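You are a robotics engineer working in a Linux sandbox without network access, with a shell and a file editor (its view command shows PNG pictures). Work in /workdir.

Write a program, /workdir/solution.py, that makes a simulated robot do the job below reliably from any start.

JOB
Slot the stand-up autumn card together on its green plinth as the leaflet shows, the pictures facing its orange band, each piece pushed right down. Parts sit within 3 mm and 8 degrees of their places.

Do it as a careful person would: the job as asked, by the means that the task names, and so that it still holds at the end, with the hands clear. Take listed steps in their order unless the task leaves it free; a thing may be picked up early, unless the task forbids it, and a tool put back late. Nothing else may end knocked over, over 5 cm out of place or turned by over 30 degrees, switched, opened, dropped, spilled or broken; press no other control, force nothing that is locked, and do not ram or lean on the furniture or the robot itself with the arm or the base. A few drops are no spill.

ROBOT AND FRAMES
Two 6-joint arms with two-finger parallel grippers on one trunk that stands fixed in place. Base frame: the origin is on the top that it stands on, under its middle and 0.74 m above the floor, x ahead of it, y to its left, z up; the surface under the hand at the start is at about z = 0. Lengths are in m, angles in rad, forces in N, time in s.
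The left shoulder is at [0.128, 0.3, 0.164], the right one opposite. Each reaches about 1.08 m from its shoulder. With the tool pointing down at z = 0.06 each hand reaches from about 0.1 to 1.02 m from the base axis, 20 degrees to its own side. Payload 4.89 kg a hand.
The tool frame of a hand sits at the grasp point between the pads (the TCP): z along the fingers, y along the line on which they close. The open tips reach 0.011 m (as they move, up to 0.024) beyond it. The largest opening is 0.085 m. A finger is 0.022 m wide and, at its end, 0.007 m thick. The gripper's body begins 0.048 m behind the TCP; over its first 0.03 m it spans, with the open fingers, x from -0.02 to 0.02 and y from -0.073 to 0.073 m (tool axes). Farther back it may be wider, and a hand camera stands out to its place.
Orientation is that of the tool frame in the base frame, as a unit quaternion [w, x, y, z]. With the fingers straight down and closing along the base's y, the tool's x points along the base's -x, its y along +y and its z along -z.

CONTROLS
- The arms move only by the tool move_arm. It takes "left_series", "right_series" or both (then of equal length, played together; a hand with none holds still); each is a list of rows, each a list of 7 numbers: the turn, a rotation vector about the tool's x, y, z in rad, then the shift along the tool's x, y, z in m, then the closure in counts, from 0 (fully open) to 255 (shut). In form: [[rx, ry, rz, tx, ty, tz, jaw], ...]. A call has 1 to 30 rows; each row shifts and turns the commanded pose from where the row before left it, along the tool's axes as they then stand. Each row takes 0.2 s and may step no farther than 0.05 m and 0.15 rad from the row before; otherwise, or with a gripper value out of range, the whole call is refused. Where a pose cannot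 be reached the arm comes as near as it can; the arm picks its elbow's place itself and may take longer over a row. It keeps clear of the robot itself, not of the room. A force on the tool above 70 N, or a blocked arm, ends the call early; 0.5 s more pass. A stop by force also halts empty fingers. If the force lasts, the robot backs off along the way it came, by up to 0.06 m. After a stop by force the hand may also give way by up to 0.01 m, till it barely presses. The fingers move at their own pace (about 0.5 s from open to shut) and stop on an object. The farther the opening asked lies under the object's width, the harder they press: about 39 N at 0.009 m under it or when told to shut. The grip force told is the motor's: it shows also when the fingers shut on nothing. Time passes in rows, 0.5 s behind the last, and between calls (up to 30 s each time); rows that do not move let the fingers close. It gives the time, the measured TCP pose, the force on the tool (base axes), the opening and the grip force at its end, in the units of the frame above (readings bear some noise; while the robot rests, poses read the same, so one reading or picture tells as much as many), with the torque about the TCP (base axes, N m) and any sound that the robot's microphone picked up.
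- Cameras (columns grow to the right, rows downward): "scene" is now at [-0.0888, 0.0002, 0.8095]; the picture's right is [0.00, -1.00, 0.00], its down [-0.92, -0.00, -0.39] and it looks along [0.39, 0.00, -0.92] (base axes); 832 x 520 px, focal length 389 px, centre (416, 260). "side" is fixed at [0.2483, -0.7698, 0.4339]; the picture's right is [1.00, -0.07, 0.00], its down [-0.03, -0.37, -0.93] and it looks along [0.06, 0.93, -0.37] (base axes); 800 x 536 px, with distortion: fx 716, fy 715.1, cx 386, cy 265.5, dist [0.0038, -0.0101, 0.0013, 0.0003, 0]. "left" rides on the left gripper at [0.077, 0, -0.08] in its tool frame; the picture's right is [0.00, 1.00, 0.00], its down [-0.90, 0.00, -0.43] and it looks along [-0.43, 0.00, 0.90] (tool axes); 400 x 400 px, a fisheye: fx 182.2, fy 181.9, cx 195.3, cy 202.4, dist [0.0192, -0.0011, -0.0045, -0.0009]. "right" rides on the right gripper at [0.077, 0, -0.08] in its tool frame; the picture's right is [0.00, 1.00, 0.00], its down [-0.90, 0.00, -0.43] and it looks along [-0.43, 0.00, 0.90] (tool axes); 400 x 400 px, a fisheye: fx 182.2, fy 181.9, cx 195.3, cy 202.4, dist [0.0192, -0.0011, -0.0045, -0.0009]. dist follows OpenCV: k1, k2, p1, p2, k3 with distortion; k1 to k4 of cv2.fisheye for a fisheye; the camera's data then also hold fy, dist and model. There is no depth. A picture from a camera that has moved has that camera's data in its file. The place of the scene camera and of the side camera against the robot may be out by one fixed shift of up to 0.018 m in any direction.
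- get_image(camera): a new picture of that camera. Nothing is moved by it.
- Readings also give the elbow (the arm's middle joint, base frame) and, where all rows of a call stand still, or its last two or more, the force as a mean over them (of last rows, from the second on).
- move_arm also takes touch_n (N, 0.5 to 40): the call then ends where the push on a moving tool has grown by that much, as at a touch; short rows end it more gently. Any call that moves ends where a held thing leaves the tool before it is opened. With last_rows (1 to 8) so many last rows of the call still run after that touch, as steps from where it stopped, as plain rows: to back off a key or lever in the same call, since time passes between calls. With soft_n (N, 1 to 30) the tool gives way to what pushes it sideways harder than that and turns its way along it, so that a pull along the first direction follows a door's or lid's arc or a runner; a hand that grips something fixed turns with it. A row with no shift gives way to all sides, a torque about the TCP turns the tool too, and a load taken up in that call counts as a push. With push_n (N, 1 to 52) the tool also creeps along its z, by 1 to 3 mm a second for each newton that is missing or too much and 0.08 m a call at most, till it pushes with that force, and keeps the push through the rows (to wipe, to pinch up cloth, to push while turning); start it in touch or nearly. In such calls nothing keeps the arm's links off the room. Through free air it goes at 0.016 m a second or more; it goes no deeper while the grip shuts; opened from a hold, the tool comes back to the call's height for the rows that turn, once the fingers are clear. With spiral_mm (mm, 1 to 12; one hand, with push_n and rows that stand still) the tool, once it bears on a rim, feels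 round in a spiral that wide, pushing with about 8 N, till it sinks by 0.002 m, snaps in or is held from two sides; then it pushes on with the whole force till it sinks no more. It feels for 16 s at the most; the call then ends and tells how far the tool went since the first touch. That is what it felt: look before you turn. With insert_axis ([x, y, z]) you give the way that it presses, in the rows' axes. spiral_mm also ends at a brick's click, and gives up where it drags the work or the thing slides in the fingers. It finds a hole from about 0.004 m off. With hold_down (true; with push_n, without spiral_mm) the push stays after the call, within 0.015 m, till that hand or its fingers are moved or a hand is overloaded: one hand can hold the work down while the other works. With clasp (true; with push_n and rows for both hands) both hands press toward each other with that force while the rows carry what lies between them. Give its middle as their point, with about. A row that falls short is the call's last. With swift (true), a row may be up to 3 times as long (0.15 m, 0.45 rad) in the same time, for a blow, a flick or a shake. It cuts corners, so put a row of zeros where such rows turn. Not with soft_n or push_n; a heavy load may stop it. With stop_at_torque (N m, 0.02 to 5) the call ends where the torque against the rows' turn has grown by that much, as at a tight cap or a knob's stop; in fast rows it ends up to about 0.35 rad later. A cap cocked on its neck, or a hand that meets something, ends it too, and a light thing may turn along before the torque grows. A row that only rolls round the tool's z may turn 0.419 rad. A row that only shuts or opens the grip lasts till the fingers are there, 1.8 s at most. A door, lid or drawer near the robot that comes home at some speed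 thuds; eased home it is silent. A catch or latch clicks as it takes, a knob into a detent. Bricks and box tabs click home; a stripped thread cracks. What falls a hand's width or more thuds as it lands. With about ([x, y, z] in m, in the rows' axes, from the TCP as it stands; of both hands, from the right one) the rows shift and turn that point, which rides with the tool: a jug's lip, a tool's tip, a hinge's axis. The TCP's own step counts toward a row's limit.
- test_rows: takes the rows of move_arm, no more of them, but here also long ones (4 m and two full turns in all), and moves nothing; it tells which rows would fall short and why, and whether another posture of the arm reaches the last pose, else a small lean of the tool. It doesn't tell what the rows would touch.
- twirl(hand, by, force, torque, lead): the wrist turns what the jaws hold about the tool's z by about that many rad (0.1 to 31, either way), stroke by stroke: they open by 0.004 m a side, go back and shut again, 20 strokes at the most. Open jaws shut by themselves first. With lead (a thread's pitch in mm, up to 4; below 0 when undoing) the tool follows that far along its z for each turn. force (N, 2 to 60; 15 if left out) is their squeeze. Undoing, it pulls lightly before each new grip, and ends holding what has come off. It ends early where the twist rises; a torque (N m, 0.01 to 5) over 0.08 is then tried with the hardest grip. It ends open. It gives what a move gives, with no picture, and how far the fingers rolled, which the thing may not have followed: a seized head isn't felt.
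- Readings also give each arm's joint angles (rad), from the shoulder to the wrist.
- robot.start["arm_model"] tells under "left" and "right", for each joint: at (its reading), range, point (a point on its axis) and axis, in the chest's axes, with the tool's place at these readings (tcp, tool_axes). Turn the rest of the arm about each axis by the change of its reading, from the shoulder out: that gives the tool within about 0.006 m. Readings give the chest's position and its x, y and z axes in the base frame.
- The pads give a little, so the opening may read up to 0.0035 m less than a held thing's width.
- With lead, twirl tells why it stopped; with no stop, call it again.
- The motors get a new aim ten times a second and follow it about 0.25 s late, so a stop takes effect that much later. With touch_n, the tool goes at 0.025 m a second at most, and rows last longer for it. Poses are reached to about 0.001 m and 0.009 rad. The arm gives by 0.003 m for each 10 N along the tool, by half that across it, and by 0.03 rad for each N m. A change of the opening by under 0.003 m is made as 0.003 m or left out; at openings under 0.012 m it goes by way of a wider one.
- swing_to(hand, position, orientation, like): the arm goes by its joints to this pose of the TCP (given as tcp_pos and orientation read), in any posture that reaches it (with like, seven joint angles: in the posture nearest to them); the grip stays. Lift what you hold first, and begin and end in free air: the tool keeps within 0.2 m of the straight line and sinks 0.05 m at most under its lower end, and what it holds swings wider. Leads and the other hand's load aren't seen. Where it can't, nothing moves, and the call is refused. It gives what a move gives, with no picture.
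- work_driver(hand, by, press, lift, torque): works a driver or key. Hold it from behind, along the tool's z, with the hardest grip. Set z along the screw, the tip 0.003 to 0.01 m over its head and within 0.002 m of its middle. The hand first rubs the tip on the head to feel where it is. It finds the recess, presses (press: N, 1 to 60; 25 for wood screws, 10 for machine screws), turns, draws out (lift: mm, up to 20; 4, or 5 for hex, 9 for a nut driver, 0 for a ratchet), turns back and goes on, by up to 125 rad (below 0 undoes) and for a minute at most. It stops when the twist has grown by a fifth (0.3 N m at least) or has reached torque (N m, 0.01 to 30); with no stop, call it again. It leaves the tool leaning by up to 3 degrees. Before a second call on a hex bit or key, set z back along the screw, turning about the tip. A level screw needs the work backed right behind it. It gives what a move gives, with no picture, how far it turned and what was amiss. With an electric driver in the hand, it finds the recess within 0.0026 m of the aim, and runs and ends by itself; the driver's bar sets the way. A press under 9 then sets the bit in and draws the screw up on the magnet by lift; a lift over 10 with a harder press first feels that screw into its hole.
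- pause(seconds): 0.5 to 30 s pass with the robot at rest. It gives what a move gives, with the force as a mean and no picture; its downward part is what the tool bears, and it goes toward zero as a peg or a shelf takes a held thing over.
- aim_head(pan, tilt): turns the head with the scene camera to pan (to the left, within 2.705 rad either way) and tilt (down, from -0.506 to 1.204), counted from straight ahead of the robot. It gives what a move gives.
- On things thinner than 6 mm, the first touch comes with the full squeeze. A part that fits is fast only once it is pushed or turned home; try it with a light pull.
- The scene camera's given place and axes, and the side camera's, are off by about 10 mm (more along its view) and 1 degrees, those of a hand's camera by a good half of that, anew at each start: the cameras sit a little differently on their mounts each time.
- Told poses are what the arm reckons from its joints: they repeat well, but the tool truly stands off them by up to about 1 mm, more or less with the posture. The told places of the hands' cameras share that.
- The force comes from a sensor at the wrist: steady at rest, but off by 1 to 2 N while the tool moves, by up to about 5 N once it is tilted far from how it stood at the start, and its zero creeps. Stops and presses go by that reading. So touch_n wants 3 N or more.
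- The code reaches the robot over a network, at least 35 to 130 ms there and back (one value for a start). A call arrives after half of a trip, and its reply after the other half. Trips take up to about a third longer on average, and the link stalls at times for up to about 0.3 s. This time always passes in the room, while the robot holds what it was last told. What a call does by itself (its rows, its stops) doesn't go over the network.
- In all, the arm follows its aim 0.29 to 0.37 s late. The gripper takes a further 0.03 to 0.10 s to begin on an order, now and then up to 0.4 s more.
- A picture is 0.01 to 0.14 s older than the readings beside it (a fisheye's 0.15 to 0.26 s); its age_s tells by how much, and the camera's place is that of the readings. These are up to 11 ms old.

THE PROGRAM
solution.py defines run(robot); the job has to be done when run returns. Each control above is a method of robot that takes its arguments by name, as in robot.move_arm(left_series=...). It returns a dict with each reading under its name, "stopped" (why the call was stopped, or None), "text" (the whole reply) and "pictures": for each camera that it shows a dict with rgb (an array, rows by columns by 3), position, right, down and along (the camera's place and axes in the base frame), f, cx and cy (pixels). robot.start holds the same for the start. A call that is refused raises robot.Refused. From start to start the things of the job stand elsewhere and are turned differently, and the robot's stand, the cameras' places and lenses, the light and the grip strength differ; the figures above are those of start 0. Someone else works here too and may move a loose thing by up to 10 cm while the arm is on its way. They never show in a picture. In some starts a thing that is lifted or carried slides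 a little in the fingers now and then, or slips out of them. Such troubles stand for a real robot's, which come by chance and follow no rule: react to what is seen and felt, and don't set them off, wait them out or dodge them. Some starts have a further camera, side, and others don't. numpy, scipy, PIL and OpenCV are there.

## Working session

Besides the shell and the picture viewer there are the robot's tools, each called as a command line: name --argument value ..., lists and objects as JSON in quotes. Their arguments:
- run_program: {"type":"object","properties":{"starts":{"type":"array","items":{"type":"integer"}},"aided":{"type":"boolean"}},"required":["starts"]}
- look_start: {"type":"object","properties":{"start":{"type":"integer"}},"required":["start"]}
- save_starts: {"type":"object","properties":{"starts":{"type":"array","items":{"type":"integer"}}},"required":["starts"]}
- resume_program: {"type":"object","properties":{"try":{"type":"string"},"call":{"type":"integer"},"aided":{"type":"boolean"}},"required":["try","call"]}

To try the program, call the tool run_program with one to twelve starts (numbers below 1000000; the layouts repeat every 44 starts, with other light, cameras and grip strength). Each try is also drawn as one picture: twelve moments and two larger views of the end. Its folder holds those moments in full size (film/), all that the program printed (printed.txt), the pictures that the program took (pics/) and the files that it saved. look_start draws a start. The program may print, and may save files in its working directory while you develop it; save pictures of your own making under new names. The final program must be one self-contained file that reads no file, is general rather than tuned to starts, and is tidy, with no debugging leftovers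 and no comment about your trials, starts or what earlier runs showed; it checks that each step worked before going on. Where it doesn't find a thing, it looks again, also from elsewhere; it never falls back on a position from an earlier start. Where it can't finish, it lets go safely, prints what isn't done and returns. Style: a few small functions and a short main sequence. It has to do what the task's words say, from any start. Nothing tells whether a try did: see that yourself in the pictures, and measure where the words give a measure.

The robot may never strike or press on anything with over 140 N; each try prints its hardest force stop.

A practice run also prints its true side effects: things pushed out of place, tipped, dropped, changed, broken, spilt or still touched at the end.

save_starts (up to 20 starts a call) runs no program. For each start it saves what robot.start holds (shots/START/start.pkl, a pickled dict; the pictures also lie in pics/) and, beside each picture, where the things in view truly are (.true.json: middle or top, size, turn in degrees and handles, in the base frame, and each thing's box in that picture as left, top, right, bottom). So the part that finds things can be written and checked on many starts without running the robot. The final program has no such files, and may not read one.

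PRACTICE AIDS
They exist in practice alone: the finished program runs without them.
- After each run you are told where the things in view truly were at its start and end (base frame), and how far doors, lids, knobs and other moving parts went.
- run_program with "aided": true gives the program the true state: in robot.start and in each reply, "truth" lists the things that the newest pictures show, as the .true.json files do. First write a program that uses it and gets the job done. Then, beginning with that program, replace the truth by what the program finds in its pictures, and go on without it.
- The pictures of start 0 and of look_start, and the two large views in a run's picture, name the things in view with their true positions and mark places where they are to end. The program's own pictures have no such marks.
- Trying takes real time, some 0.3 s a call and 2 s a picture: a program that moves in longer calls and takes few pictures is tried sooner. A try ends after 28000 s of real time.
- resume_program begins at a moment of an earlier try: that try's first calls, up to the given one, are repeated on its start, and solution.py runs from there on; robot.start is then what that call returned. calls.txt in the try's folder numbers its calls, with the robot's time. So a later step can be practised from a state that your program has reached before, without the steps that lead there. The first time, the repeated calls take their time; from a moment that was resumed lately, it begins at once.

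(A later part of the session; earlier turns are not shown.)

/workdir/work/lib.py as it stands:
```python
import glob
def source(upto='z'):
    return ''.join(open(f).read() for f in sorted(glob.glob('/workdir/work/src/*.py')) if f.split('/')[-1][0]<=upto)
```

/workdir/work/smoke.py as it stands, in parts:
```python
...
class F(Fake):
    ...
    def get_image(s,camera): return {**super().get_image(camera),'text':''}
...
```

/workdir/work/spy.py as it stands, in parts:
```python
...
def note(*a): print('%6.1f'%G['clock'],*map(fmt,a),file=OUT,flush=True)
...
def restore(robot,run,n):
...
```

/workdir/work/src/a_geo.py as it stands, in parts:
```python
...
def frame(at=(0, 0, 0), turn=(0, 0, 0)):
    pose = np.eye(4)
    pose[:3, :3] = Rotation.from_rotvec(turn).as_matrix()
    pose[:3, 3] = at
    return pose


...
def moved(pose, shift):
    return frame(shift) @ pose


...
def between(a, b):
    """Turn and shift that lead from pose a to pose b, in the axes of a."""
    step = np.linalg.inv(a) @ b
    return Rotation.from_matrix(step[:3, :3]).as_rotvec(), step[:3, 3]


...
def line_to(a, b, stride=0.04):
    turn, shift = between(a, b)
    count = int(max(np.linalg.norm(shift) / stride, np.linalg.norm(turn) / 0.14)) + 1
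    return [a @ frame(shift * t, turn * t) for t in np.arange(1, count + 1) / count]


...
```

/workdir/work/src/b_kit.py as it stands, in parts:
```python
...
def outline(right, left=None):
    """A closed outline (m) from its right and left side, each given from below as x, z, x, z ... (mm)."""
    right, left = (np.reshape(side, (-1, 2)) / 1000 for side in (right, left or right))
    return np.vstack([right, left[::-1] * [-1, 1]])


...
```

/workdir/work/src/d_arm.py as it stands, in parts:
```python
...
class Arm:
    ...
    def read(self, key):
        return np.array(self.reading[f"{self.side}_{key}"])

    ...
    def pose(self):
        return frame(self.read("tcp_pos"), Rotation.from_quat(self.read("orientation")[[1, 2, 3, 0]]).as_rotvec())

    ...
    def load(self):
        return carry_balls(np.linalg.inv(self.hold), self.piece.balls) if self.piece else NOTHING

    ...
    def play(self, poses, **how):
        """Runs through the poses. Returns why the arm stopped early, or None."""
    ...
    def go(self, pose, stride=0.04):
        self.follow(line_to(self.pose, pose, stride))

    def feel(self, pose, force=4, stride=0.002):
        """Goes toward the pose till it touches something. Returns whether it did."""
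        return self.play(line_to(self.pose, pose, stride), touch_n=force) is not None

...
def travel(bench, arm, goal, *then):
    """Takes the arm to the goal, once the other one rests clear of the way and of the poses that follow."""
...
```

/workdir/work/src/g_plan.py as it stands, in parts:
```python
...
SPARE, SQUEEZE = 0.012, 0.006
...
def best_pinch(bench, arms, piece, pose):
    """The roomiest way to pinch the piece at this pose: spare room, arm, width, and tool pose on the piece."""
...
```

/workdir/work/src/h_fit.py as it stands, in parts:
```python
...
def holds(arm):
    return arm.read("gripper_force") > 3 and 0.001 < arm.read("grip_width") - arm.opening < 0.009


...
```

```bash
cd /workdir/work; cat src/f_loose.py src/g_plan.py; cat spy.py run2.py x3.py
```

```text
# ---------------------------------------------------------------- finding a piece that fell

VOXEL = 0.002
RANDOM = np.random.default_rng(0)


def hints(view, piece):
    """For each pixel, how likely it lies on the piece's face, going by its colour, and how likely on its rim."""
    tint = -np.diff(cv2.GaussianBlur(view.shade, (0, 0), 0.7))
    bins = tuple(np.moveaxis(np.clip(np.round(tint / 0.025 + 30), 0, 99).astype(int), 2, 0))
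    counts = np.zeros((100, 100))
    np.add.at(counts, bins, view.depths(NOTHING) > 1)
    common = gaussian_filter(counts / counts.sum(), 1)[bins] / 0.025 ** 2
    own = sum(np.exp(-0.5 * (norm(tint - mean) / width) ** 2) / (4 * np.pi * width ** 2)
              for mean, width in ((piece.tints[0][:2], 0.18), (PLAIN[:2], 0.07))) * (view.shade[..., 1] > 4.3)
    face = own / (own + common + 0.05)
    ridge = np.tanh(cv2.morphologyEx(view.shade[..., 2], cv2.MORPH_TOPHAT, np.ones((5, 5))) / 0.15)
    face = np.maximum(cv2.morphologyEx(face, cv2.MORPH_OPEN, np.ones((3, 3))), face * ridge)
    edge = np.tanh(norm(np.dstack(view.slopes)) / 0.15)
    return np.dstack([face, gaussian_filter(edge * cv2.dilate(face, np.ones((5, 5))), 0.7)]).astype(np.float32)


class Evidence:
    """What some views show of a piece that is neither in a hand nor at a known place."""

    def __init__(self, bench, piece, views):
        self.bench, self.piece = bench, piece
        self.sights, self.maps = [Sight(bench, view, piece) for view in views], [hints(view, piece) for view in views]

    def shared(self, points):
        """The hints that all views share at these rows of points."""
        logs = sum(np.log(0.1 + np.where(sight.view.sees(points, sight.depths)[..., None],
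                                         sight.view.sample(sight.view.pixels(points), image).clip(0), 0.15))
                   for sight, image in zip(self.sights, self.maps))
        return np.exp(logs / len(self.sights)) - 0.1

    def merit(self, poses):
        """How well poses match. It counts for one if the piece stands as it was held, or on the ground, or in a slot."""
        piece, upright = self.piece, np.exp((poses[:, 2, 2] - 1) / 0.002)
        face, rim = (self.shared(apply(poses, points)) for points in (few(piece.face, 30), few(piece.rim[:, :3], 50)))
        sunk = (settled(self.bench, piece, poses) - poses)[:, 2, 3]
        afloat = np.minimum(np.abs(sunk), np.where(upright > 0.01, np.abs(sunk - SLOT_DEPTH), 1))
        return (match(self.sights, piece, poses) * (0.1 + 0.5 * face[..., 0].mean(1) + rim[..., 1].mean(1))
                * (1 - np.clip(40 * (afloat - 0.002), 0, 0.3)) * (1 + 0.2 * upright * (poses[:, :3, 0] @ piece.lost[:3, 0])))


class Space:
    """The room over the table round a point: for each voxel, the shared hints and its height over the ground."""

    def __init__(self, evidence, near, reach):
        bench, reach = evidence.bench, reach + np.ptp(evidence.piece.outline, axis=0).max() / 2
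        self.corner, self.shape = np.array([*near[:2] - reach, -0.0125]), (int(2 * reach / VOXEL),) * 2 + (75,)
        points = (self.corner + VOXEL * np.moveaxis(np.indices(self.shape), 0, -1)).reshape(self.shape[0], -1, 3)
        shared = evidence.shared(points) * (points[..., :1] < bench.far_side + 0.08)
        values = np.dstack([shared, points[..., 2] - bench.ground(points)]).reshape(*self.shape, 3)
        self.values = np.pad(values[1:-1, 1:-1], ((1, 1), (1, 1), (0, 0), (0, 0))).astype(np.float32)

    def scorer(self, piece, blur):
        """A quick measure of how well poses of the piece agree with the hints and rest on the ground."""
        values = gaussian_filter(self.values, (blur, blur, blur, 0)).reshape(-1, 3)

        def score(poses):
            face, rim = (values.take(np.ravel_multi_index(tuple(cells.astype(int).T), self.shape, "clip"), 0)
                         for points in (few(piece.face, 20), few(piece.rim[:, :3], 40))
                         for cells in [apply(moved(poses, -self.corner), points) / VOXEL + 0.5])
            afloat = np.maximum(np.abs(rim[..., 2].min(0)) - 0.003, 0)
            return 0.5 * face[..., 0].mean(0) + rim[..., 1].mean(0) - 20 * afloat
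        return score

    def spots(self, count):
        """Random points on the table, the more of them where the hints are stronger."""
        weight = gaussian_filter(self.values[..., 7:30, 0], 2).max(2) ** 2 + 1e-9
        cells = np.unravel_index(RANDOM.choice(weight.size, count, p=(weight / weight.sum()).ravel()), weight.shape)
        return self.corner + VOXEL * np.c_[cells[0], cells[1], np.zeros(count)]


def settled(bench, piece, poses):
    """The poses raised or lowered till the piece rests on the ground."""
    rim, poses = apply(poses, few(piece.rim[:, :3], 30)), poses.copy()
    poses[:, 2, 3] += (bench.ground(rim) - rim[..., 2]).max(1) + np.abs(poses[:, 2, 1]) * THICK / 2
    return poses


def scattered(bench, piece, spots):
    """Random ways for a piece to come to rest at these spots: upright, on edge, leaning or nearly flat."""
    kind, spin, yaw = RANDOM.random((3, len(spots)))
    tilt = np.select([kind < 0.3, kind < 0.4], [0, RANDOM.uniform(-1.5, 1.5, len(spots))],
                     RANDOM.normal(RANDOM.choice([-np.pi / 2, np.pi / 2], len(spots)), 0.25))
    turns = Rotation.from_euler("yxz", np.c_[2 * np.pi * spin * (kind > 0.15), tilt, 2 * np.pi * yaw])
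    return settled(bench, piece, frames(spots, turns) @ frame(-piece.centre))


def nudged(piece, poses, moves):
    """The poses shifted and turned about the piece's centre; turns are given by how far they move its rim."""
    x, _, z = 1.5 * piece.rim[:, :3].std(0)
    steps = frames(moves[:, :3], Rotation.from_rotvec(moves[:, 3:] / [z, np.hypot(x, z), x]))
    return poses @ frame(piece.centre) @ steps @ frame(-piece.centre)


def best_of(piece, poses, scores, count):
    """The best poses, where those that crowd at one spot count for less."""
    poses, rank = poses[np.argsort(-scores)], np.arange(len(poses))
    spots = np.round(apply(poses, piece.centre[None])[:, 0] / 0.02) @ [1, 1000, 0]
    order, rivals = np.argsort(spots, kind="stable"), rank.copy()
    rivals[order] = rank - np.searchsorted(spots[order], spots[order])
    return poses[np.argsort((rivals + 1) * np.sqrt(rank - rivals + 1))[:count]]


def climb(score, piece, poses, rounds):
    """Improves poses by random trials, in rounds of (poses kept, trials for each, step). Returns the best first."""
    scores = score(poses)
    for keep, trials, step in rounds:
        poses = np.repeat(best_of(piece, poses, scores, keep), trials, 0)
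        moves = RANDOM.normal(0, step, (len(poses), 6)) * (RANDOM.random((len(poses), 6)) < 0.6)
        moves[::trials] = 0
        poses = nudged(piece, poses, moves)
        scores = score(poses).reshape(-1, trials)
        poses, scores = poses[np.arange(len(scores)) * trials + scores.argmax(1)], scores.max(1)
    return best_of(piece, poses, scores, len(poses))


def distinct(piece, poses, count):
    """The first so many poses that differ from those before them."""
    marks, kept = apply(poses, few(piece.rim[:, :3], 6)), [0]
    for k in range(len(poses)):
        if len(kept) < count and norm(marks[kept] - marks[k]).mean(1).min() > 0.003:
            kept.append(k)
    return poses[kept]


def polish(score, piece, pose, reach=0.005):
    """The best pose near this one, after its score."""
    best = differential_evolution(lambda moves: -score(nudged(piece, pose, moves.T)), [(-reach, reach)] * 6,
                                  x0=np.zeros(6), popsize=6, maxiter=35, tol=0.002, recombination=0.9, mutation=(0.4, 0.8),
                                  rng=RANDOM, vectorized=True, updating="deferred", polish=False)
    return -best.fun, nudged(piece, pose, best.x[None])[0]


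def candidates(evidence, near, reach):
    """The poses round a point that the evidence bears out best."""
    bench, piece, space = evidence.bench, evidence.piece, Space(evidence, near, reach)
    poses = climb(space.scorer(piece, 1.2), piece, scattered(bench, piece, space.spots(150000)),
                  [(5000, 10, 0.004), (3000, 15, 0.003)])
    poses = distinct(piece, climb(space.scorer(piece, 0.5), piece, poses,
                                  [(2000, 15, 0.003), (1500, 20, 0.002), (1500, 20, 0.0015), (1500, 20, 0.001)]), 150)
    poses = np.vstack([poses, poses @ frame(2 * piece.centre * X, np.pi * Z), [bench.plinth.pose @ piece.goal]] +
                      [board.pose @ groove_places(board, piece, turn) for board in bench.boards for turn in (0, np.pi)])
    poses = poses[norm(apply(poses, piece.centre[None])[:, 0, :2] - near[:2]) < 1.5 * reach]
    return climb(evidence.merit, piece, poses, [(100, 8, 0.0015), (50, 12, 0.0015), (25, 20, 0.001), (12, 25, 0.001)])


def sharp_look(bench, piece, near):
    """Looks round a point for the piece, then closely at the likeliest spot. Returns merit, pose and the views."""
    views = [view for yaw, slants in ((0, (-0.55, 0, 0.55)), (np.pi / 2, (-0.55, 0.55)))
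             for view in views_round(bench, frame(near, yaw * Z), slants)]
    pose = candidates(Evidence(bench, piece, views), near, 0.15)[0]
    near, top = apply(pose, piece.centre), apply(pose, piece.rim[:, :3])[:, 2].max()
    views += [view for yaw in (0, np.pi / 2) for view in views_round(
        bench, frame(near, yaw * Z), (-0.5, 0.5), [z for z in (0.15, 0.19, 0.24, 0.28) if z > min(top, 0.13) + 0.115])]
    evidence = Evidence(bench, piece, views)
    finds = [polish(evidence.merit, piece, pose, 0.007) for pose in distinct(piece, candidates(evidence, near, 0.03), 3)]
    return *max(finds, key=FIRST), views


def note_place(bench, piece, pose, views):
    """Notes where the piece is: at its goal, in a slot or groove, or loose on the table."""
    places = [(board, place) for board in bench.boards for turn in (0, np.pi) for place in groove_places(board, piece, turn)]
    for board, place in [(bench.plinth, piece.goal)] + sorted(places, key=lambda spot: distance(spot[0].pose @ spot[1], pose)):
        turn, shift = between(board.pose @ place, pose)
        if norm(shift) < 0.005 and norm(turn) < 0.15:
            piece.board, piece.place = board, place
            break
    else:
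        piece.board, piece.place = bench.table, settled(bench, piece, pose[None])[0]
        if pose[2, 2] > 0.995:
            piece.place = settled(bench, piece, on_table(table_values(pose))[None])[0]
    if not piece.fitted and piece.place[2, 2] > 0.9999:
        piece.place = piece.place @ frame(locate(bench, piece, [(view, piece.board.pose) for view in views])[0] * X)


def find_fallen(bench, piece):
    """Searches for a piece round where it was last, and then farther off."""
    last = apply(piece.lost, piece.centre)
    for near in last + 0.17 * np.array([0 * X, X, Y, -Y, -X]):
        merit, pose, views = sharp_look(bench, piece, np.clip(near, [0.12, -0.7, 0], [0.42, 0.9, 0]))
        note("FOUND", piece.name, merit, len(piece.rim), pose[:3, 3] * 1e3, np.degrees(np.arccos(pose[2, 1:3])))
        if merit > 10 + 0.14 * len(piece.rim):
            note_place(bench, piece, pose, views)
            note("  place", piece.board.name, piece.place[:3, 3] * 1e3)
            return
    raise Trouble(f"the {piece.name} was not found")


# ---------------------------------------------------------------- planning

LEANS = (0, 0.15, -0.15, 0.3, -0.3, 0.45, -0.45, 0.6, -0.6)
ROOMY, TIGHT = 0.005, -0.005
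SPARE, SQUEEZE = 0.012, 0.006


def depth_of(piece):
    """How far below its top the fingertips take a piece."""
    return min(0.022, 0.47 * piece.height)


def top_grip(piece, flip, lean=0):
    return pointing_down((piece.height - depth_of(piece)) * Z, flip, lean) @ frame(-TIP * Z)


def grip_room(bench, arm, grip, ends, things):
    """Spare room of the arm as it lifts the piece from each of these poses."""
    stances = [Stance(arm.side, moved(end @ grip, up * Z)) for end in ends for up in (0, 0.07, 0.14)]
    return room_for(bench, arm, stances, things)


def overreach(arm, poses):
    """How far the arm has to reach across the robot's middle."""
    return max(0, *(pose[1, 3] * MIRROR[arm.side][1] for pose in poses))


def best_grip(bench, piece, ends):
    """The easiest way to hold the piece by its top at all these poses: spare room, arm, and tool pose on the piece."""
    things, best = bench.standing(but=piece), (-np.inf, None, None)
    ways = itertools.product(LEANS, [arm for arm in bench.arms.values() if arm.calibrated], (0, np.pi))
    for lean, arm, flip in sorted(ways, key=lambda way: abs(way[0]) + 2 * overreach(way[1], ends)):
        room = grip_room(bench, arm, top_grip(piece, flip, lean), ends, things)
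        if room > best[0] + 0.0005:
            best = (room, arm, top_grip(piece, flip, lean))
        if room >= ROOMY:
            break
    return best


def pair_up(bench):
    """Lets like pieces swap their goals where that leaves the hands more room."""
    for a, b in itertools.combinations([piece for piece in bench.pieces if piece.board in bench.holders], 2):
        if a.name == b.name:
            straight, crossed = (min(best_grip(bench, piece, [piece.pose, bench.plinth.pose @ other.goal])[0]
                                     for piece, other in zip((a, b), order)) for order in ((a, b), (b, a)))
            if crossed > straight + 0.001:
                a.board, a.place, b.board, b.place = b.board, b.place, a.board, a.place


def tightest_step(bench, shift):
    """The least room that the hands would have for the remaining pieces with the plinth shifted."""
    trial, rooms = copy.copy(bench), [ROOMY]
    trial.boards, trial.pieces = copy.deepcopy((bench.boards, bench.pieces))
    trial.plinth.pose = moved(trial.plinth.pose, shift)
    pair_up(trial)
    for piece in trial.pieces:
        if not piece.fitted:
            start = [piece.pose] if piece.board in trial.holders else []
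            rooms.append(best_grip(trial, piece, start + [trial.plinth.pose @ piece.goal])[0])
            piece.board, piece.place = trial.plinth, piece.goal
    return min(rooms)


def free_groove(bench, arm, piece, hold):
    """A holder and a free place in it where the arm can stand the piece so that it can be fitted from there."""
    things, goal = bench.standing(but=piece), bench.plinth.pose @ piece.goal
    places = [(holder, place) for holder in bench.holders for turn in (0, np.pi)
              for place in groove_places(holder, piece, turn, 0.015, 0.01)]
    for holder, place in sorted(places, key=lambda spot: distance(spot[0].pose @ spot[1] @ hold, arm.pose)):
        pose = holder.pose @ place
        if (gap(carry_balls(pose, piece.balls), things) > 0.008 and grip_room(bench, arm, hold, [pose], things) > 0.002
                and best_grip(bench, piece, [pose, goal])[0] > 0):
            return holder, place
    return None


def pinches(piece):
    """Ways to take a lying piece by two parallel edges, as (width, tool pose on the piece)."""
    spots = {"backdrop": [], "banner": [((x, 0, 0.015), Z, 0.03) for x in (-0.055, 0.055)],
             "tree": [((-0.0055, 0, z), X, 0.061) for z in (0.05, 0.02)]}.get(piece.name, [((0, 0, 0.006), X, 0.028)])
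    for (at, across, width), side, flip in itertools.product(spots, (Y, -Y), (1, -1)):
        yield width, axes_frame(at, np.cross(flip * across, side), side) @ frame((THICK / 2 - tip_reach(width)) * Z)


def onward_grips(bench, arm, piece):
    """The grips with which the arm can stand the piece at its place or in a groove, the most upright first."""
    things, goal = bench.standing(but=piece), bench.plinth.pose @ piece.goal
    for lean, flip in itertools.product(LEANS, (0, np.pi)):
        grip = top_grip(piece, flip, lean)
        if grip_room(bench, arm, grip, [goal], things) > 0 or free_groove(bench, arm, piece, grip):
            yield grip


def givers(bench, piece):
    """The arms whose partner could take the piece over and go on with it."""
    return [arm for arm in bench.arms.values() if any(True for _ in onward_grips(bench, bench.other(arm), piece))]


def best_pinch(bench, arms, piece, pose):
    """The roomiest way to pinch the piece at this pose: spare room, arm, width, and tool pose on the piece."""
    things, best = bench.standing(but=piece), (-np.inf, None, None, None)
    for width, grip in pinches(piece):
        tool = pose @ grip
        hand = carry_balls(tool @ frame(-0.002 * Z), hand_balls(width + SPARE))
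        room = min(gap(hand, things), bench.clearance(hand), 0.01)
        if tool[2, 2] < -0.7 and room > best[0]:
            for arm in arms:
                stances = [Stance(arm.side, tool @ frame(-back * Z), width + SPARE) for back in (0.03, 0.08, 0.13)]
                spare = min(room, room_for(bench, arm, stances, things)) - 0.005 * overreach(arm, [tool])
                best = max(best, (spare, arm, width, grip), key=FIRST)
    return best


def meeting(bench, giver):
    """Where in the air the pinched piece can be passed on: its pose there and the other hand's grip."""
    taker, inward, things = bench.other(giver), MIRROR[giver.side][1] * Y, bench.standing()
    pinching = carry_balls(giver.hold, hand_balls(giver.opening + SQUEEZE + SPARE))
    for grip in onward_grips(bench, taker, giver.piece):
        for slope, yaw in itertools.product((0.8, 0.6, 1), (0, 0.4, -0.4)):
            up, ahead = np.cos(slope) * Z + np.sin(slope) * inward, np.cos(slope) * inward - np.sin(slope) * Z
            pose = frame((0.32, 0, 0.24), yaw * Z) @ axes_frame(0 * X, np.cross(ahead, up) * giver.hold[1, 2], up)
            stances = [Stance(arm.side, pose @ hold @ frame(-back * Z), WIDE)
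                       for arm, hold in ((giver, giver.hold), (taker, grip)) for back in (0, 0.08)]
            if (min(stance.leeway(bench, things) for stance in stances) > 0.01
                    and gap(pinching, carry_balls(grip, hand_balls(0.036))) > 0.002):
                return pose, grip
    raise Trouble(f"the {giver.piece.name} cannot be passed to the {taker.side} hand")


def best_press(bench, points, things):
    """The roomiest way to run the shut fingertips over these points: spare room, arm, and tool pose at the first."""
    presses = []
    for arm, yaw in itertools.product(bench.arms.values(), np.arange(8) * np.pi / 4):
        poses = [pointing_down(point + TIP * Z, yaw) for point in points]
        stances = [Stance(arm.side, moved(pose, 0.025 * Z), SHUT) for pose in poses]
        room = min(gap(carry_balls(pose, hand_balls(SHUT)), things) for pose in poses)
        presses.append((min(room, room_for(bench, arm, stances, things)) - 0.005 * overreach(arm, poses), arm, poses[0]))
    return max(presses, key=FIRST)


def laid_flat(piece, pose, way):
    """The pose of a piece once it lies flat; one that stands on an edge falls the given way."""
    normal, centre = pose[:3, 1], apply(pose, piece.centre)
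    tip = Rotation.align_vectors([Z], [normal * np.sign(normal @ (Z - 0.2 * way))])[0].as_rotvec()
    return frame(centre, tip) @ frame(-centre) @ pose


def best_drag(bench, arms, piece):
    """How to drag a loose piece to where it can be pinched: the arm, its pose on the piece, and the shift."""
    things, centre, drags = bench.standing(but=piece), apply(piece.pose, piece.centre), []
    start = gap(carry_balls(piece.pose, piece.balls), things)
    for length, bearing in itertools.product((0.03, 0.055, 0.08), np.arange(16) * np.pi / 8):
        way = np.array([np.cos(bearing), np.sin(bearing), 0])
        shifts = np.outer(np.linspace(0, length, 5), way)
        path = settled(bench, piece, np.array([moved(laid_flat(piece, piece.pose, way), shift) for shift in shifts]))
        free = min(gap(carry_balls(moved(piece.pose, shift), piece.balls), things) for shift in shifts) - min(start, 0)
        if free > -0.003 and path[:, 2, 3].max() < path[0, 2, 3] + 0.003:
            room, arm, pose = best_press(bench, centre + shifts[::2], things)
            merit = 3 * min(room, 0) + max(best_pinch(bench, arms, piece, path[-1])[0], -0.03) - 0.02 * length
            drags.append((merit + 0.1 * min(gap(carry_balls(path[-1], piece.balls), things), 0.06), arm, pose, shifts[-1]))
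    if not drags:
        raise Trouble(f"the {piece.name} lies hemmed in")
    return max(drags, key=FIRST)[1:]
import pickle, traceback
LOG=[]; OUT=open('notes.txt','w'); G={}
def fmt(a):
    if isinstance(a,(float,np.floating)): return '%.2f'%a
    if isinstance(a,np.ndarray): return np.array2string(a,precision=1,suppress_small=True)
    return str(a)
def note(*a): print('%6.1f'%G['clock'],*map(fmt,a),file=OUT,flush=True)
KEY={'plinth':'plinth','small holder':'small slotted','large holder':'large slotted'}
def wrap(a,m=360): return (a+m/2)%m-m/2
def compare(truth):
    b=G['bench']; out=[]
    for bd in b.boards:
        for t in truth:
            if KEY[bd.name] in t['name']:
                now=(*t['centre'][:2],t['yaw']); old=G.setdefault(bd.name,now); G[bd.name]=now
                if max(abs(now[0]-old[0]),abs(now[1]-old[1]))>0.0015 or abs(wrap(now[2]-old[2]))>1.5: out.append('MOVED %s %s -> %s'%(bd.name,old,now))
    for p in b.pieces:
        arm=[a for a in b.arms.values() if a.piece is p]
        if arm: pose=arm[0].pose@np.linalg.inv(arm[0].hold)
        elif p.board and p.board.pose is not None: pose=p.pose
        else: continue
        c=np.insert((p.outline.min(0)+p.outline.max(0))/2,1,0)
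        ts=[(np.linalg.norm(d),d,t) for t in truth if p.name in t['name'] and t['size'][1]<0.005 for d in [apply(np.linalg.inv(pose),t['centre'])-c]]
        if not ts: continue
        n,d,t=min(ts,key=lambda x:x[0]); dy=wrap(t['yaw']-np.degrees(table_values(pose)[2]))
        if n>0.05 and p.name in('acorn','tree') and not arm: continue
        key=(bool(arm),tuple(np.round(d/0.002)),round(dy/2),t['tilt']//2)
        if (arm or n>0.0035 or abs(dy)>2 or t['tilt']>4 or (p.board is b.plinth and p.height>0.09)) and (arm or G.get(p)!=key): G[p]=key; out.append('%s %s d=%s yaw%+.0f tilt%s z%s'%('HELD' if arm else 'OFF',p.name,fmt(d*1e3),dy,t['tilt'],t['foot_top_z']))
    for o in out: note(o)
class Spy:
    def __init__(s,robot): s.r=robot; s.start=robot.start; s.Refused=robot.Refused; G['clock']=0; G['n']=0
    def __getattr__(s,k):
        def call(**kw):
            r=getattr(s.r,k)(**kw); G['n']+=1; G['clock']=r.get('clock',G['clock'])
            if r.get('stopped') and 'as was asked' not in r['stopped']: note('STOP',G['n'],r['stopped'])
            if 'microphone' in r['text'] or r.get('sound'): note('SOUND',G['n'],r.get('sound') or r['text'][-150:])
            if k=='get_image':
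                a=G['bench'].arms.get(kw['camera'])
                if a: LOG.append(dict(n=G['n'],side=a.side,picture=r['pictures'][a.side],reading={k:v for k,v in a.reading.items() if k not in('pictures','truth')},truth=r.get('truth'),opening=a.opening,mount=a.mount,
                    piece=a.piece and G['bench'].pieces.index(a.piece),hold=a.hold,boards=[(b.pose,b.searched) for b in G['bench'].boards],pieces=[(p.board and (G['bench'].boards+[G['bench'].table]).index(p.board),p.place) for p in G['bench'].pieces]))
                if r.get('truth'): compare(r['truth'])
            return r
        return call
_board_in=board_in
def board_in(bench,view,board):
    old=board.pose
    try: return _board_in(bench,view,board)
    finally: note('  see',G['n'],board.name,fit_board(view,board,board.pose,bench.standing(),(1.5,))[1],np.array(table_values(np.linalg.inv(old)@board.pose))*[1e3,1e3,57.3])
def restore(robot,run,n):
    L=pickle.load(open(f'/workdir/runs/{run}/log.pkl','rb')); e=[l for l in L if l['n']<=n][-1]
    robot=Spy(robot); G['bench']=b=Bench(robot); G['n']=n; r=robot.pause(seconds=0.5)
    for a in b.arms.values():
        a.reading=r; l=[l for l in L if l['side']==a.side][-1]; a.mount=l['mount']; a.calibrated=not np.allclose(a.mount,np.eye(4))
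        w=float(a.read('grip_width')); a.opening=WIDE if w>0.06 else AJAR if w>0.015 else SHUT
    for bd,(p,s) in zip(b.boards,e['boards']): bd.pose,bd.searched=p,s
    for p,(k,pl) in zip(b.pieces,e['pieces']):
        p.board,p.place=(None if k is None else (b.boards+[b.table])[k]),pl
        if k==0: p.place=p.goal
    if e['piece'] is not None: a=b.arms[e['side']]; a.piece,a.hold=b.pieces[e['piece']],e['hold']
    return robot,b,b.arms[e['side']]
_init=Bench.__init__
def init(self,robot): _init(self,robot); G['bench']=self
Bench.__init__=init
_run=run
def run(robot):
    robot=Spy(robot); LOG.clear()
    try: _run(robot); robot.get_image(camera='scene')
    except Exception: note(traceback.format_exc())
    note('END',G['n'],sum(p.fitted for p in G['bench'].pieces))
    pickle.dump(LOG,open('log.pkl','wb'))
import random
DROP_P=0.5
_follow=Arm.follow
def follow(arm,*legs):
    rng=G.setdefault('rng',random.Random(int(abs(arm.robot.start['left_tcp_pos'][0])*1e5)+DROP_SEED))
    if len(legs)==3 and arm.piece and arm.opening==SHUT and not hasattr(arm.piece,'tried') :
        arm.piece.tried=True
        if rng.random()<(DROP_P if arm.piece.name!='backdrop' else 0.15):
            poses=[p for leg in legs for p in leg]; k=rng.randrange(max(1,len(poses)-2))
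            if k>26: _follow(arm,poses[:k-3]); poses=poses[k-3:]; k=3
            rows=arm.rows(poses[:k+3])
            for r in rows[k:]: r[6]=183
            arm.reading=arm.robot.move_arm(**{arm.side+'_series':rows}); arm.opening=0.025
            raise Trouble('test drop of the '+arm.piece.name)
    _follow(arm,*legs)
Arm.follow=follow
DROP_SEED=0
```

```bash
cd /workdir; python - <<'E'
s=open('work/spy.py').read()
s=s.replace("    old=board.pose\n","    old=board.pose\n    if board is bench.table: return old\n")
open('work/spy.py','w').write(s)
E
for s in 17; do echo == $s; grep -v "see \|lower" runs/017_start$s/notes.txt | cut -c1-200 | head -90; done
```

```text
== 17
  83.9   calibrated left plinth [100.  100.   97.7  97.7  98.9]
 115.2   calibrated right plinth [100.  100.   98.9 100.  100. ]
 156.8 PLAN acorn right 5.00 0.00
 179.4 TROUBLE 105 the right arm did not arrive: out of reach
 214.6 OFF tree d=[-1.6  3.5  0. ] yaw-0 tilt2 z[0.005, 0.121]
 214.6 OFF tree d=[-1.7  3.4  0. ] yaw-0 tilt2 z[0.005, 0.121]
 214.6 PLAN acorn right 5.00 0.00
 232.1   shows acorn 21.19
 246.0 HELD acorn d=[-0.   0.1 -0.3] yaw-0 tilt0 z[0.044, 0.092]
 254.0 PLAN acorn right 5.00 0.00
 259.9   shows acorn 23.54
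 271.4 TROUBLE 154 test drop of the acorn
 332.2   check acorn [14.9  8.3  3.2]
 385.8 FOUND acorn 30.99 45 [340.8 -70.    3.8] [ 1.5 90.9]
 385.8   place table [340.8 -70.    2.3]
 385.8 PLAN acorn right -79.08 0.00
 385.8 PINCH acorn -4.97 right
 385.8 DRAG acorn right [30.  0.  0.]
 468.1 FOUND acorn 34.10 45 [361.3 -68.3   3.6] [ 1.9 90.6]
 468.1   place table [361.3 -68.3   2.2]
 468.1 PLAN acorn right -78.60 0.00
 468.1 PINCH acorn 1.17 right
 489.5   pinch depth [-0.6  0.2  0.6]
 492.5 STOP 275 stopped in row 2 (right hand): the held thing left the tool; the commanded pose is now the measured one
 492.5   pinch 28.00 23.20 0. [-0.4 -0.2 -0.2]
 492.5 TROUBLE 275 the acorn is not in the right hand
 552.9   check acorn [14.6  8.8  3.6]
 605.6 FOUND acorn 32.75 45 [365.5 -67.4   3.1] [ 0.6 89.5]
 605.6   place table [365.5 -67.4   1.6]
 605.6 PLAN acorn right -77.02 0.00
 605.6 PINCH acorn 1.38 right
 623.4   pinch depth [-0.3 -0.   0.6]
 626.2   pinch 28.00 28.00 17.8 [-0.8 -0.1 -0.2]
 644.8 HELD acorn d=[-0.7 -1.5 -1.1] yaw+0 tilt47 z[0.238, 0.273]
 650.8   passed 2.90 [-1.6  2.7  2. ] [ 3.2 -3.2  0.4]
 653.3 HELD acorn d=[-0.9  0.7 -0.7] yaw+0 tilt46 z[0.238, 0.273]
 668.2 HELD acorn d=[-1.3 -0.2 -0.6] yaw-0 tilt0 z[0.045, 0.093]
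 704.0 PLAN acorn right 5.00 0.00
 708.4   shows acorn 22.20
 721.6 HELD acorn d=[ 0.1 -0.   0. ] yaw+0 tilt0 z[0.044, 0.092]
 729.7 PLAN pumpkin left 5.00 -0.45
 742.1   shows pumpkin 15.35
 755.1 TROUBLE 428 test drop of the pumpkin
 817.1   check acorn [15.1  8.4  2.1]
 817.1   check acorn [16.3  9.9  3.8]
 881.9 FOUND pumpkin 54.45 55 [251.1 112.4   3.4] [178.5  91.2]
 881.9   place table [251.1 112.4   2.7]
 881.9 PLAN pumpkin left -78.26 0.60
 881.9 PINCH pumpkin 3.71 left
 897.4   pinch depth [ 0.1 -0.   0.9]
 899.7   pinch 28.00 22.10 0. [-1.7  0.5  5.5]
 899.7 TROUBLE 511 the pumpkin is not in the left hand
 960.5   check acorn [15.4  8.5  1.9]
 960.5   check acorn [15.2  8.7  3.9]
1027.7 FOUND pumpkin 55.95 55 [245.7 113.3   3. ] [177.9  90.3]
1027.7   place table [245.7 113.3   2.5]
1027.7 PLAN pumpkin left -75.83 0.60
1027.7 PINCH pumpkin 3.25 left
1047.5   pinch depth [ 0.  -0.2  0.6]
1049.8   pinch 28.00 22.10 0.1 [-1.   1.   6.4]
1049.8 TROUBLE 593 the pumpkin is not in the left hand
1111.9   check acorn [15.7  8.4  2.9]
1111.9   check acorn [16.3  8.6  4.6]
1178.2 FOUND pumpkin 57.09 55 [244.5 113.1   3.3] [178.6  91.4]
1178.2   place table [244.5 113.1   2.8]
1178.2 PLAN pumpkin left -79.24 0.60
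1178.2 PINCH pumpkin 4.13 left
1200.2   pinch depth [ 0.6 -0.1  1.4]
1202.6   pinch 28.00 23.70 4.5 [-0.3 -1.4  7.5]
1203.7 STOP 676 stopped in row 3 (left hand): the held thing left the tool; the commanded pose is now the measured one
1203.7 TROUBLE 676 the left arm did not arrive: stopped in row 3 (left hand): the held thing left the tool; the commanded pose is now the measured one
1268.1   check acorn [15.7  8.6  3. ]
1268.1   check acorn [16.4  8.4  5.1]
1335.3 FOUND pumpkin 56.50 55 [240.5 113.6   3.2] [178.1  91.4]
1335.3   place table [240.5 113.6   2.9]
1335.3 PLAN pumpkin left -78.19 0.60
1335.3 PINCH pumpkin 3.82 left
1356.0   pinch depth [0.6 0.4 1.1]
1358.2   pinch 28.00 22.40 0.5 [-2.   0.1  8.4]
1358.2 TROUBLE 759 the pumpkin is not in the left hand
1422.4   check acorn [15.4  8.8  2.8]
1422.4   check acorn [15.8  7.6  3.8]
1486.8 FOUND pumpkin 56.42 55 [241.1 112.3   3.5] [178.4  91.3]
1486.8   place table [241.1 112.3   2.8]
1486.8 PLAN pumpkin left -78.46 0.60
1486.8 PINCH pumpkin 3.80 left
1505.5   pinch depth [0.4 0.3 0.9]
1507.8   pinch 28.00 22.40 0.3 [-1.4  0.2  7.7]
1507.8 TROUBLE 840 the pumpkin is not in the left hand
1572.1   check acorn [15.3  8.   2.6]
```

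```bash
cd /workdir; for s in 9; do echo == $s; grep -v "see \|lower" runs/017_start$s/notes.txt | cut -c1-200 | head -90; done; tail -5 runs/017_start9/notes.txt
```

```text
== 9
  82.1   calibrated left plinth [95.5 98.3 96.  98.3 94.4]
 113.3   calibrated right plinth [99.4 98.3 93.8 90.4 98.3]
 151.1 PLAN acorn right 5.00 0.00
 172.4   shows acorn 14.78
 184.8 TROUBLE 113 test drop of the acorn
 281.4 FOUND acorn 20.91 45 [ 341.2 -196.1   15.4] [89.9  0.5]
 281.4   place table [ 341.  -196.3   15. ]
 281.4 PLAN acorn right -6.13 -0.60
 281.4 PINCH acorn -inf None
 281.4 DRAG acorn right [ 0. 80.  0.]
 368.0 FOUND acorn 44.87 45 [ 339.9 -186.9    2.7] [179.  91.]
 368.0   place table [ 339.9 -186.9    2.3]
 368.0 PLAN acorn right -79.26 0.00
 368.0 PINCH acorn -5.00 right
 368.0 DRAG acorn right [38.9 38.9  0. ]
 449.6 FOUND acorn 46.57 45 [ 377.8 -150.9    2.8] [179.5  90.4]
 449.6   place table [ 377.8 -150.9    1.8]
 449.6 PLAN acorn right -78.55 0.00
 449.6 PINCH acorn 3.29 right
 471.9   pinch depth [ 0.1 -0.1  0.9]
 474.2   pinch 28.00 28.00 9.5 [-0.3 -0.3  1. ]
 476.1 STOP 261 stopped in row 6 (right hand): the held thing left the tool; the commanded pose is now the measured one
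 476.1 TROUBLE 261 the right arm did not arrive: stopped in row 6 (right hand): the held thing left the tool; the commanded pose is now the measured one
 573.8 FOUND acorn 46.01 45 [ 383.7 -147.7    3.5] [178.1  91.6]
 573.8   place table [ 383.7 -147.7    2.8]
 573.8 PLAN acorn right -78.60 -0.60
 573.8 PINCH acorn 3.71 right
 591.5   pinch depth [ 0.1 -0.   1.2]
 593.8   pinch 28.00 24.30 4.4 [-1.9 -1.3  4.2]
 594.9 STOP 324 stopped in row 3 (right hand): the held thing left the tool; the commanded pose is now the measured one
 594.9 TROUBLE 324 the right arm did not arrive: stopped in row 3 (right hand): the held thing left the tool; the commanded pose is now the measured one
 680.2 FOUND acorn 46.23 45 [ 386.  -146.7    3.7] [178.   91.9]
 680.2   place table [ 386.  -146.7    3. ]
 680.2 PLAN acorn right -79.61 0.45
 680.2 PINCH acorn 4.06 right
 696.9   pinch depth [-0.6  0.7  1.4]
 699.2   pinch 28.00 24.80 5.2 [-1.1 -1.1  4.2]
 700.4 STOP 386 stopped in row 3 (right hand): the held thing left the tool; the commanded pose is now the measured one
 700.4 TROUBLE 386 the right arm did not arrive: stopped in row 3 (right hand): the held thing left the tool; the commanded pose is now the measured one
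 791.5 FOUND acorn 46.17 45 [ 387.6 -145.7    3.2] [178.8  90.9]
 791.5   place table [ 387.6 -145.7    2.3]
 791.5 PLAN acorn right -78.41 0.45
 791.5 PINCH acorn 3.40 right
 809.6   pinch depth [-0.2  1.   1. ]
 812.0   pinch 28.00 24.80 5.7 [-1.6 -1.1  4.7]
 813.1 STOP 449 stopped in row 3 (right hand): the held thing left the tool; the commanded pose is now the measured one
 813.1 TROUBLE 449 the right arm did not arrive: stopped in row 3 (right hand): the held thing left the tool; the commanded pose is now the measured one
 901.9 FOUND acorn 46.30 45 [ 389.9 -144.1    3.4] [178.   91.7]
 901.9   place table [ 389.9 -144.1    2.9]
 901.9 PLAN acorn right -79.53 0.30
 901.9 PINCH acorn 3.81 right
 921.2   pinch depth [ 0.4 -0.1  1.2]
 923.5   pinch 28.00 28.00 10.4 [ 0.3 -0.6 -0.4]
 926.6 STOP 512 stopped in row 3 (right hand): the held thing left the tool; the commanded pose is now the measured one
 926.6 TROUBLE 512 the right arm did not arrive: stopped in row 3 (right hand): the held thing left the tool; the commanded pose is now the measured one
1020.6 FOUND acorn 46.26 45 [ 395.9 -131.     3.1] [178.4  91.3]
1020.6   place table [ 395.9 -131.     2.6]
1020.6 PLAN acorn right -79.10 0.30
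1020.6 PINCH acorn 3.59 right
1039.5   pinch depth [-0.1  0.5  1.2]
1041.8   pinch 28.00 24.80 5.8 [-1.9 -1.6  4.5]
1042.8 STOP 575 stopped in row 3 (right hand): the held thing left the tool; the commanded pose is now the measured one
1042.8 TROUBLE 575 the right arm did not arrive: stopped in row 3 (right hand): the held thing left the tool; the commanded pose is now the measured one
1135.3 FOUND acorn 45.68 45 [ 398.  -129.5    3.2] [179.1  90.4]
1135.3   place table [ 398.  -129.5    1.9]
1135.3 PLAN acorn right -78.54 0.00
1135.3 PINCH acorn 3.21 right
1154.2   pinch depth [ 0.3 -0.   0.9]
1156.5   pinch 28.00 24.80 5. [-1.8 -1.1  5.8]
1157.6 STOP 637 stopped in row 3 (right hand): the held thing left the tool; the commanded pose is now the measured one
1157.6 TROUBLE 637 the right arm did not arrive: stopped in row 3 (right hand): the held thing left the tool; the commanded pose is now the measured one
1251.9 FOUND acorn 45.99 45 [ 400.1 -127.3    3.6] [177.6  92.2]
1251.9   place table [ 400.1 -127.3    3.3]
1251.9 PLAN acorn right -80.15 0.30
1251.9 PINCH acorn 4.16 right
1272.8   pinch depth [-0.3  0.1  1.9]
1275.1   pinch 28.00 24.30 6.3 [-2.1 -2.4  5.7]
1276.2 STOP 700 stopped in row 3 (right hand): the held thing left the tool; the commanded pose is now the measured one
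1276.2 TROUBLE 700 the right arm did not arrive: stopped in row 3 (right hand): the held thing left the tool; the commanded pose is now the measured one
1370.4 FOUND acorn 46.42 45 [ 401.8 -125.9    3.5] [177.8  91.6]
1370.4   place table [ 401.8 -125.9    2.9]
1370.4 PLAN acorn right -79.85 0.00
1370.4 PINCH acorn 3.55 right
1390.1   pinch depth [-0.2 -0.4  0.9]
1392.4   pinch 28.00 27.20 9.8 [-0.4 -1.1  0. ]
1403.1 HELD acorn d=[-0.2  1.9 -0.6] yaw-2 tilt44 z[0.238, 0.275]
1409.1   passed 3.20 [1.1 3.9 1.8] [ 0.1 -3.4  2.7]
1411.5 HELD acorn d=[-1.  -2.  -0.5] yaw+0 tilt46 z[0.239, 0.275]
1425.1 STOP 778 stopped in row 19 (left hand): the held thing left the tool; the commanded pose is now the measured one
1425.1 TROUBLE 778 the left arm did not arrive: stopped in row 19 (left hand): the held thing left the tool; the commanded pose is now the measured one
    return view, marks[view.sees(apply(pose, marks[None, :, :3]), view.depths(things))[0]]
                                             ~~~~~^^^^^^^^^^^^^
IndexError: too many indices for array: array is 1-dimensional, but 2 were indexed

1552.7 END 842 0
```

```bash
cd /workdir; sed -n 250,262p runs/017_start9/calls.txt | cut -c1-260; python - <<'E'
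import pickle
L=pickle.load(open('runs/017_start9/log.pkl','rb'))
print([l['n'] for l in L if 230<l['n']<270])
l=[l for l in L if l['n']<258][-1]
print([t for t in l['truth'] if 'acorn' in t['name']])
E
cat work/build.py work/ed.py; ls work
```

```text
250 446.0 s pause
251 446.0 s get_image
252 447.6 s move_arm
253 448.6 s move_arm
254 449.6 s pause
255 449.7 s get_image
256 467.1 s move_arm
257 468.0 s move_arm
258 471.9 s move_arm
259 472.9 s move_arm
260 474.2 s move_arm
261 476.1 s move_arm
262 477.2 s pause
[231, 235, 239, 243, 247, 251, 255]
[{'name': 'acorn cut-out', 'centre': [0.207, -0.251, 0.029], 'size': [0.028, 0.003, 0.048], 'yaw': -82.0, 'tilt': 0, 'foot_top_z': [0.005, 0.053]}, {'name': 'acorn cut-out', 'centre': [0.368, -0.131, 0.002], 'size': [0.028, 0.003, 0.048], 'yaw': 27.0, 'tilt': 90, 'foot_top_z': [0.0, 0.003]}]
import sys; sys.path.insert(0,'/workdir/work')
from lib import source
upto=sys.argv[1]; s=source(upto)
for f in sys.argv[2:]: s+='\n\n'+open('/workdir/work/'+f).read()
open('/workdir/solution.py','w').write(s); compile(s,'solution.py','exec'); print(len(s.splitlines()),'lines')
def sub(f,old,new,n=1):
    f='/workdir/work/src/'+f+'.py'; s=open(f).read(); assert s.count(old)>=1,(f,old); open(f,'w').write(s.replace(old,new) if n==0 else s.replace(old,new,n))
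def cut(f,a,b,new):
    f='/workdir/work/src/'+f+'.py'; s=open(f).read(); i=s.index(a); j=s.index(b,i) if b else len(s); open(f,'w').write(s[:i]+new+s[j:])
a.png
aid.py
avg.png
b.png
base.py
build.py
cal1.py
cal2.py
cal6.pkl
cam.py
common.py
dd.py
e1.py
e2.py
e3.py
ed.py
exp1.py
exp2.py
exp3.py
exp4.py
exp5.py
exp6.py
exp7.py
exp8.py
fake.py
feas.py
fit.py
gt016.pkl
kin.py
lib.py
loose1.py
loose2.py
montage.py
off.py
probe.py
run1.py
run2.py
scene0.png
scene1.png
scene2.png
scene3.png
side0.png
side1.png
side2.png
side3.png
sil.py
smoke.py
spy.py
src
src_v1
src_v2
t1.py
t10.py
t11.py
t12.py
t13.py
t14.py
t15.py
t16.py
t17.py
t18.py
t19.py
t2.py
t20.py
t21.py
t22.py
t23.py
t24.py
t25.py
t26.py
t27.py
t28.py
t29.py
t3.py
t30.py
t4.py
t5.py
t6.py
t7.py
t8.py
t9.py
x1.py
x2.py
x3.py
```

```bash
cd /workdir/work; cat > x4.py <<'E'
def truth_pose(arm,piece,side):
    r=arm.robot.get_image(camera=arm.side)
    t=[t for t in r['truth'] if piece.name in t['name'] and t['tilt']>60 and t['centre'][2]<0.02][0]
    c=np.insert((piece.outline.min(0)+piece.outline.max(0))/2,1,0)
    note('  truth',t['centre'],t['yaw'],t['tilt'])
    return frame(np.array([*t['centre'][:2],0.0015]),np.radians(t['yaw'])*Z)@frame(turn=side*np.pi/2*X)@frame(-c)
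def rd(arm,tool,tag): note('   ',tag,'z %.1f w %.1f g %.1f'%(between(tool,arm.pose)[1][2]*1e3,arm.read('grip_width')*1e3,arm.read('gripper_force')),arm.read('contact_force'),arm.reading['stopped'])
def trial(bench,arm,piece,variant):
    room,_,width,grip=best_pinch(bench,[arm],piece,piece.pose)
    arm.opening,tool=width+SPARE,piece.pose@grip
    arm.go(tool@frame(-0.02*Z))
    arm.feel(tool@frame(0.006*Z),4,0.003); rd(arm,tool,'touch')
    kind,sq,p=variant
    if kind=='push':
        for o in (width+0.004,width-sq):
            arm.opening=o; arm.play([arm.pose]*4,push_n=p); rd(arm,tool,'close')
    if kind=='two':
        arm.go(arm.pose@frame(-0.001*Z)); arm.grip(width+0.004); rd(arm,tool,'near')
        arm.feel(tool@frame(0.006*Z),p,0.001); rd(arm,tool,'touch2')
        arm.grip(width-sq); rd(arm,tool,'close')
    if kind=='plain':
        arm.go(arm.pose@frame(-p*Z)); rd(arm,tool,'back'); arm.grip(width-sq); rd(arm,tool,'close')
    ok=holds(arm)
    if ok:
        p0=arm.pose; s=arm.play(line_to(p0,p0@frame(-0.05*Z),0.01)); rd(arm,tool,'lift')
        if not s and holds(arm):
            p1=arm.pose; p2=moved(p1,0.1*Z)@frame(turn=0.5*X)
            s=arm.play(line_to(p1,p2)+line_to(p2,p1)); rd(arm,tool,'swing')
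        ok=not s and holds(arm)
        if ok: arm.go(p0@frame(-0.003*Z),0.02)
    note('RESULT',variant,ok)
    arm.grip(width+SPARE); arm.go(tool@frame(-0.08*Z))
def run(robot):
    try:
        robot,bench,arm=restore(robot,RUN,N)
        piece=[p for p in bench.pieces if p.name==NAME and p.board is None][-1]
        piece.board=bench.table; piece.place=truth_pose(arm,piece,-1); note(piece.place)
        room,arm,width,grip=best_pinch(bench,[arm],piece,piece.pose)
        arm.opening=width+SPARE
        travel(bench,arm,piece.pose@grip@frame(-0.08*Z))
        for v in VARIANTS:
            piece.place=truth_pose(arm,piece,-1)
            trial(bench,arm,piece,v)
    except Exception: note(traceback.format_exc())
RUN,N,NAME='017_start9',255,'acorn'
VARIANTS=[('push',0.006,3),('two',0.006,3),('plain',0.006,0.0007),('push',0.009,3),('two',0.009,3),('plain',0.009,0.0007),('push',0.006,6),('plain',0.006,0.0)]*2
E
python - <<'E'
import pickle,numpy as np
L=pickle.load(open('../runs/017_start9/log.pkl','rb'))
l=[l for l in L if l['n']<=255][-1]
print(l['side'],[(k) for k,p in l['pieces']])
E
python build.py z spy.py x4.py
```

```text
right [None, 1, 2, 1, 1, 2, 1, 2, 2, 2, 2]
1774 lines
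```

resume_program --try "017_start9" --call 255 --aided true

```text
start 9: the program ran to its end; ended at 451 s after 2 calls; force stops 0; side effects: none; picture: runs/018_start9/film.png
truly, at the start (base frame, m): green slotted plinth middle [0.235, -0.032, 0.007], turned 164.0 degrees; yellow birch leaf cut-out middle [0.346, -0.232, 0.046], turned -82.0 degrees; red maple leaf cut-out middle [0.246, 0.244, 0.044], turned -111.0 degrees; green beech leaf cut-out middle [0.356, -0.307, 0.047], turned -82.0 degrees; acorn cut-out middle [0.207, -0.251, 0.029], turned -82.0 degrees; acorn cut-out middle [0.287, -0.317, 0.029], turned -82.0 degrees; pumpkin cut-out middle [0.278, 0.328, 0.031], turned -111.0 degrees; toadstool cut-out middle [0.277, -0.242, 0.031], turned -82.0 degrees; woodgrain backdrop middle [0.43, 0.221, 0.053], turned -111.0 degrees; tree panel middle [0.396, 0.294, 0.063], turned -111.0 degrees; tree panel middle [0.359, 0.2, 0.063], turned -111.0 degrees; greeting banner middle [0.318, 0.264, 0.02], turned -111.0 degrees; leaflet middle [0.613, -0.137, 0.133], turned -89.0 degrees; blue birch mask middle [0.446, -0.418, 0.016], turned -65.0 degrees; small slotted holder middle [0.281, -0.278, 0.008], turned -82.0 degrees; blue large acorn mask middle [0.388, -0.438, 0.016], turned -105.0 degrees
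truly, at the end (base frame, m): green slotted plinth middle [0.235, -0.032, 0.007], turned 164.0 degrees; yellow birch leaf cut-out middle [0.346, -0.232, 0.046], turned -82.0 degrees; red maple leaf cut-out middle [0.246, 0.244, 0.044], turned -111.0 degrees; green beech leaf cut-out middle [0.356, -0.308, 0.047], turned -82.0 degrees; acorn cut-out middle [0.207, -0.251, 0.029], turned -82.0 degrees; acorn cut-out middle [0.368, -0.131, 0.002], turned 27.0 degrees; pumpkin cut-out middle [0.278, 0.328, 0.031], turned -111.0 degrees; toadstool cut-out middle [0.277, -0.242, 0.031], turned -82.0 degrees; woodgrain backdrop middle [0.43, 0.221, 0.053], turned -111.0 degrees; tree panel middle [0.396, 0.294, 0.063], turned -111.0 degrees; tree panel middle [0.359, 0.2, 0.063], turned -111.0 degrees; greeting banner middle [0.318, 0.264, 0.02], turned -111.0 degrees; small slotted holder middle [0.281, -0.278, 0.008], turned -82.0 degrees; large slotted holder middle [0.346, 0.253, 0.008], turned -111.0 degrees; leaflet middle [0.613, -0.137, 0.133], turned -89.0 degrees; blue birch mask middle [0.446, -0.418, 0.016], turned -65.0 degrees
```

```bash
cd /workdir; cat runs/018_start9/notes.txt | cut -c1-200
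```

```text
 451.0 Traceback (most recent call last):
  File "solution.py", line 1765, in run
    piece.board=bench.table; piece.place=truth_pose(arm,piece,-1); note(piece.place)
                                         ~~~~~~~~~~^^^^^^^^^^^^^^
  File "solution.py", line 1730, in truth_pose
    r=arm.robot.get_image(camera=arm.side)
  File "solution.py", line 1706, in call
    if r.get('truth'): compare(r['truth'])
                       ~~~~~~~^^^^^^^^^^^^
  File "solution.py", line 1685, in compare
    elif p.board and p.board.pose is not None: pose=p.pose
                                                    ^^^^^^
  File "solution.py", line 177, in pose
    return self.board.pose @ self.place
           ~~~~~~~~~~~~~~~~^~~~~~~~~~~~
ValueError: matmul: Input operand 1 does not have enough dimensions (has 0, gufunc core with signature (n?,k),(k,m?)->(n?,m?) requires 1)
```

```bash
cd /workdir/work; sed -i 's/piece.board=bench.table; piece.place=truth_pose(arm,piece,-1); note/piece.place=truth_pose(arm,piece,-1); piece.board=bench.table; note/' x4.py; python build.py z spy.py x4.py
```

```text
1774 lines
```

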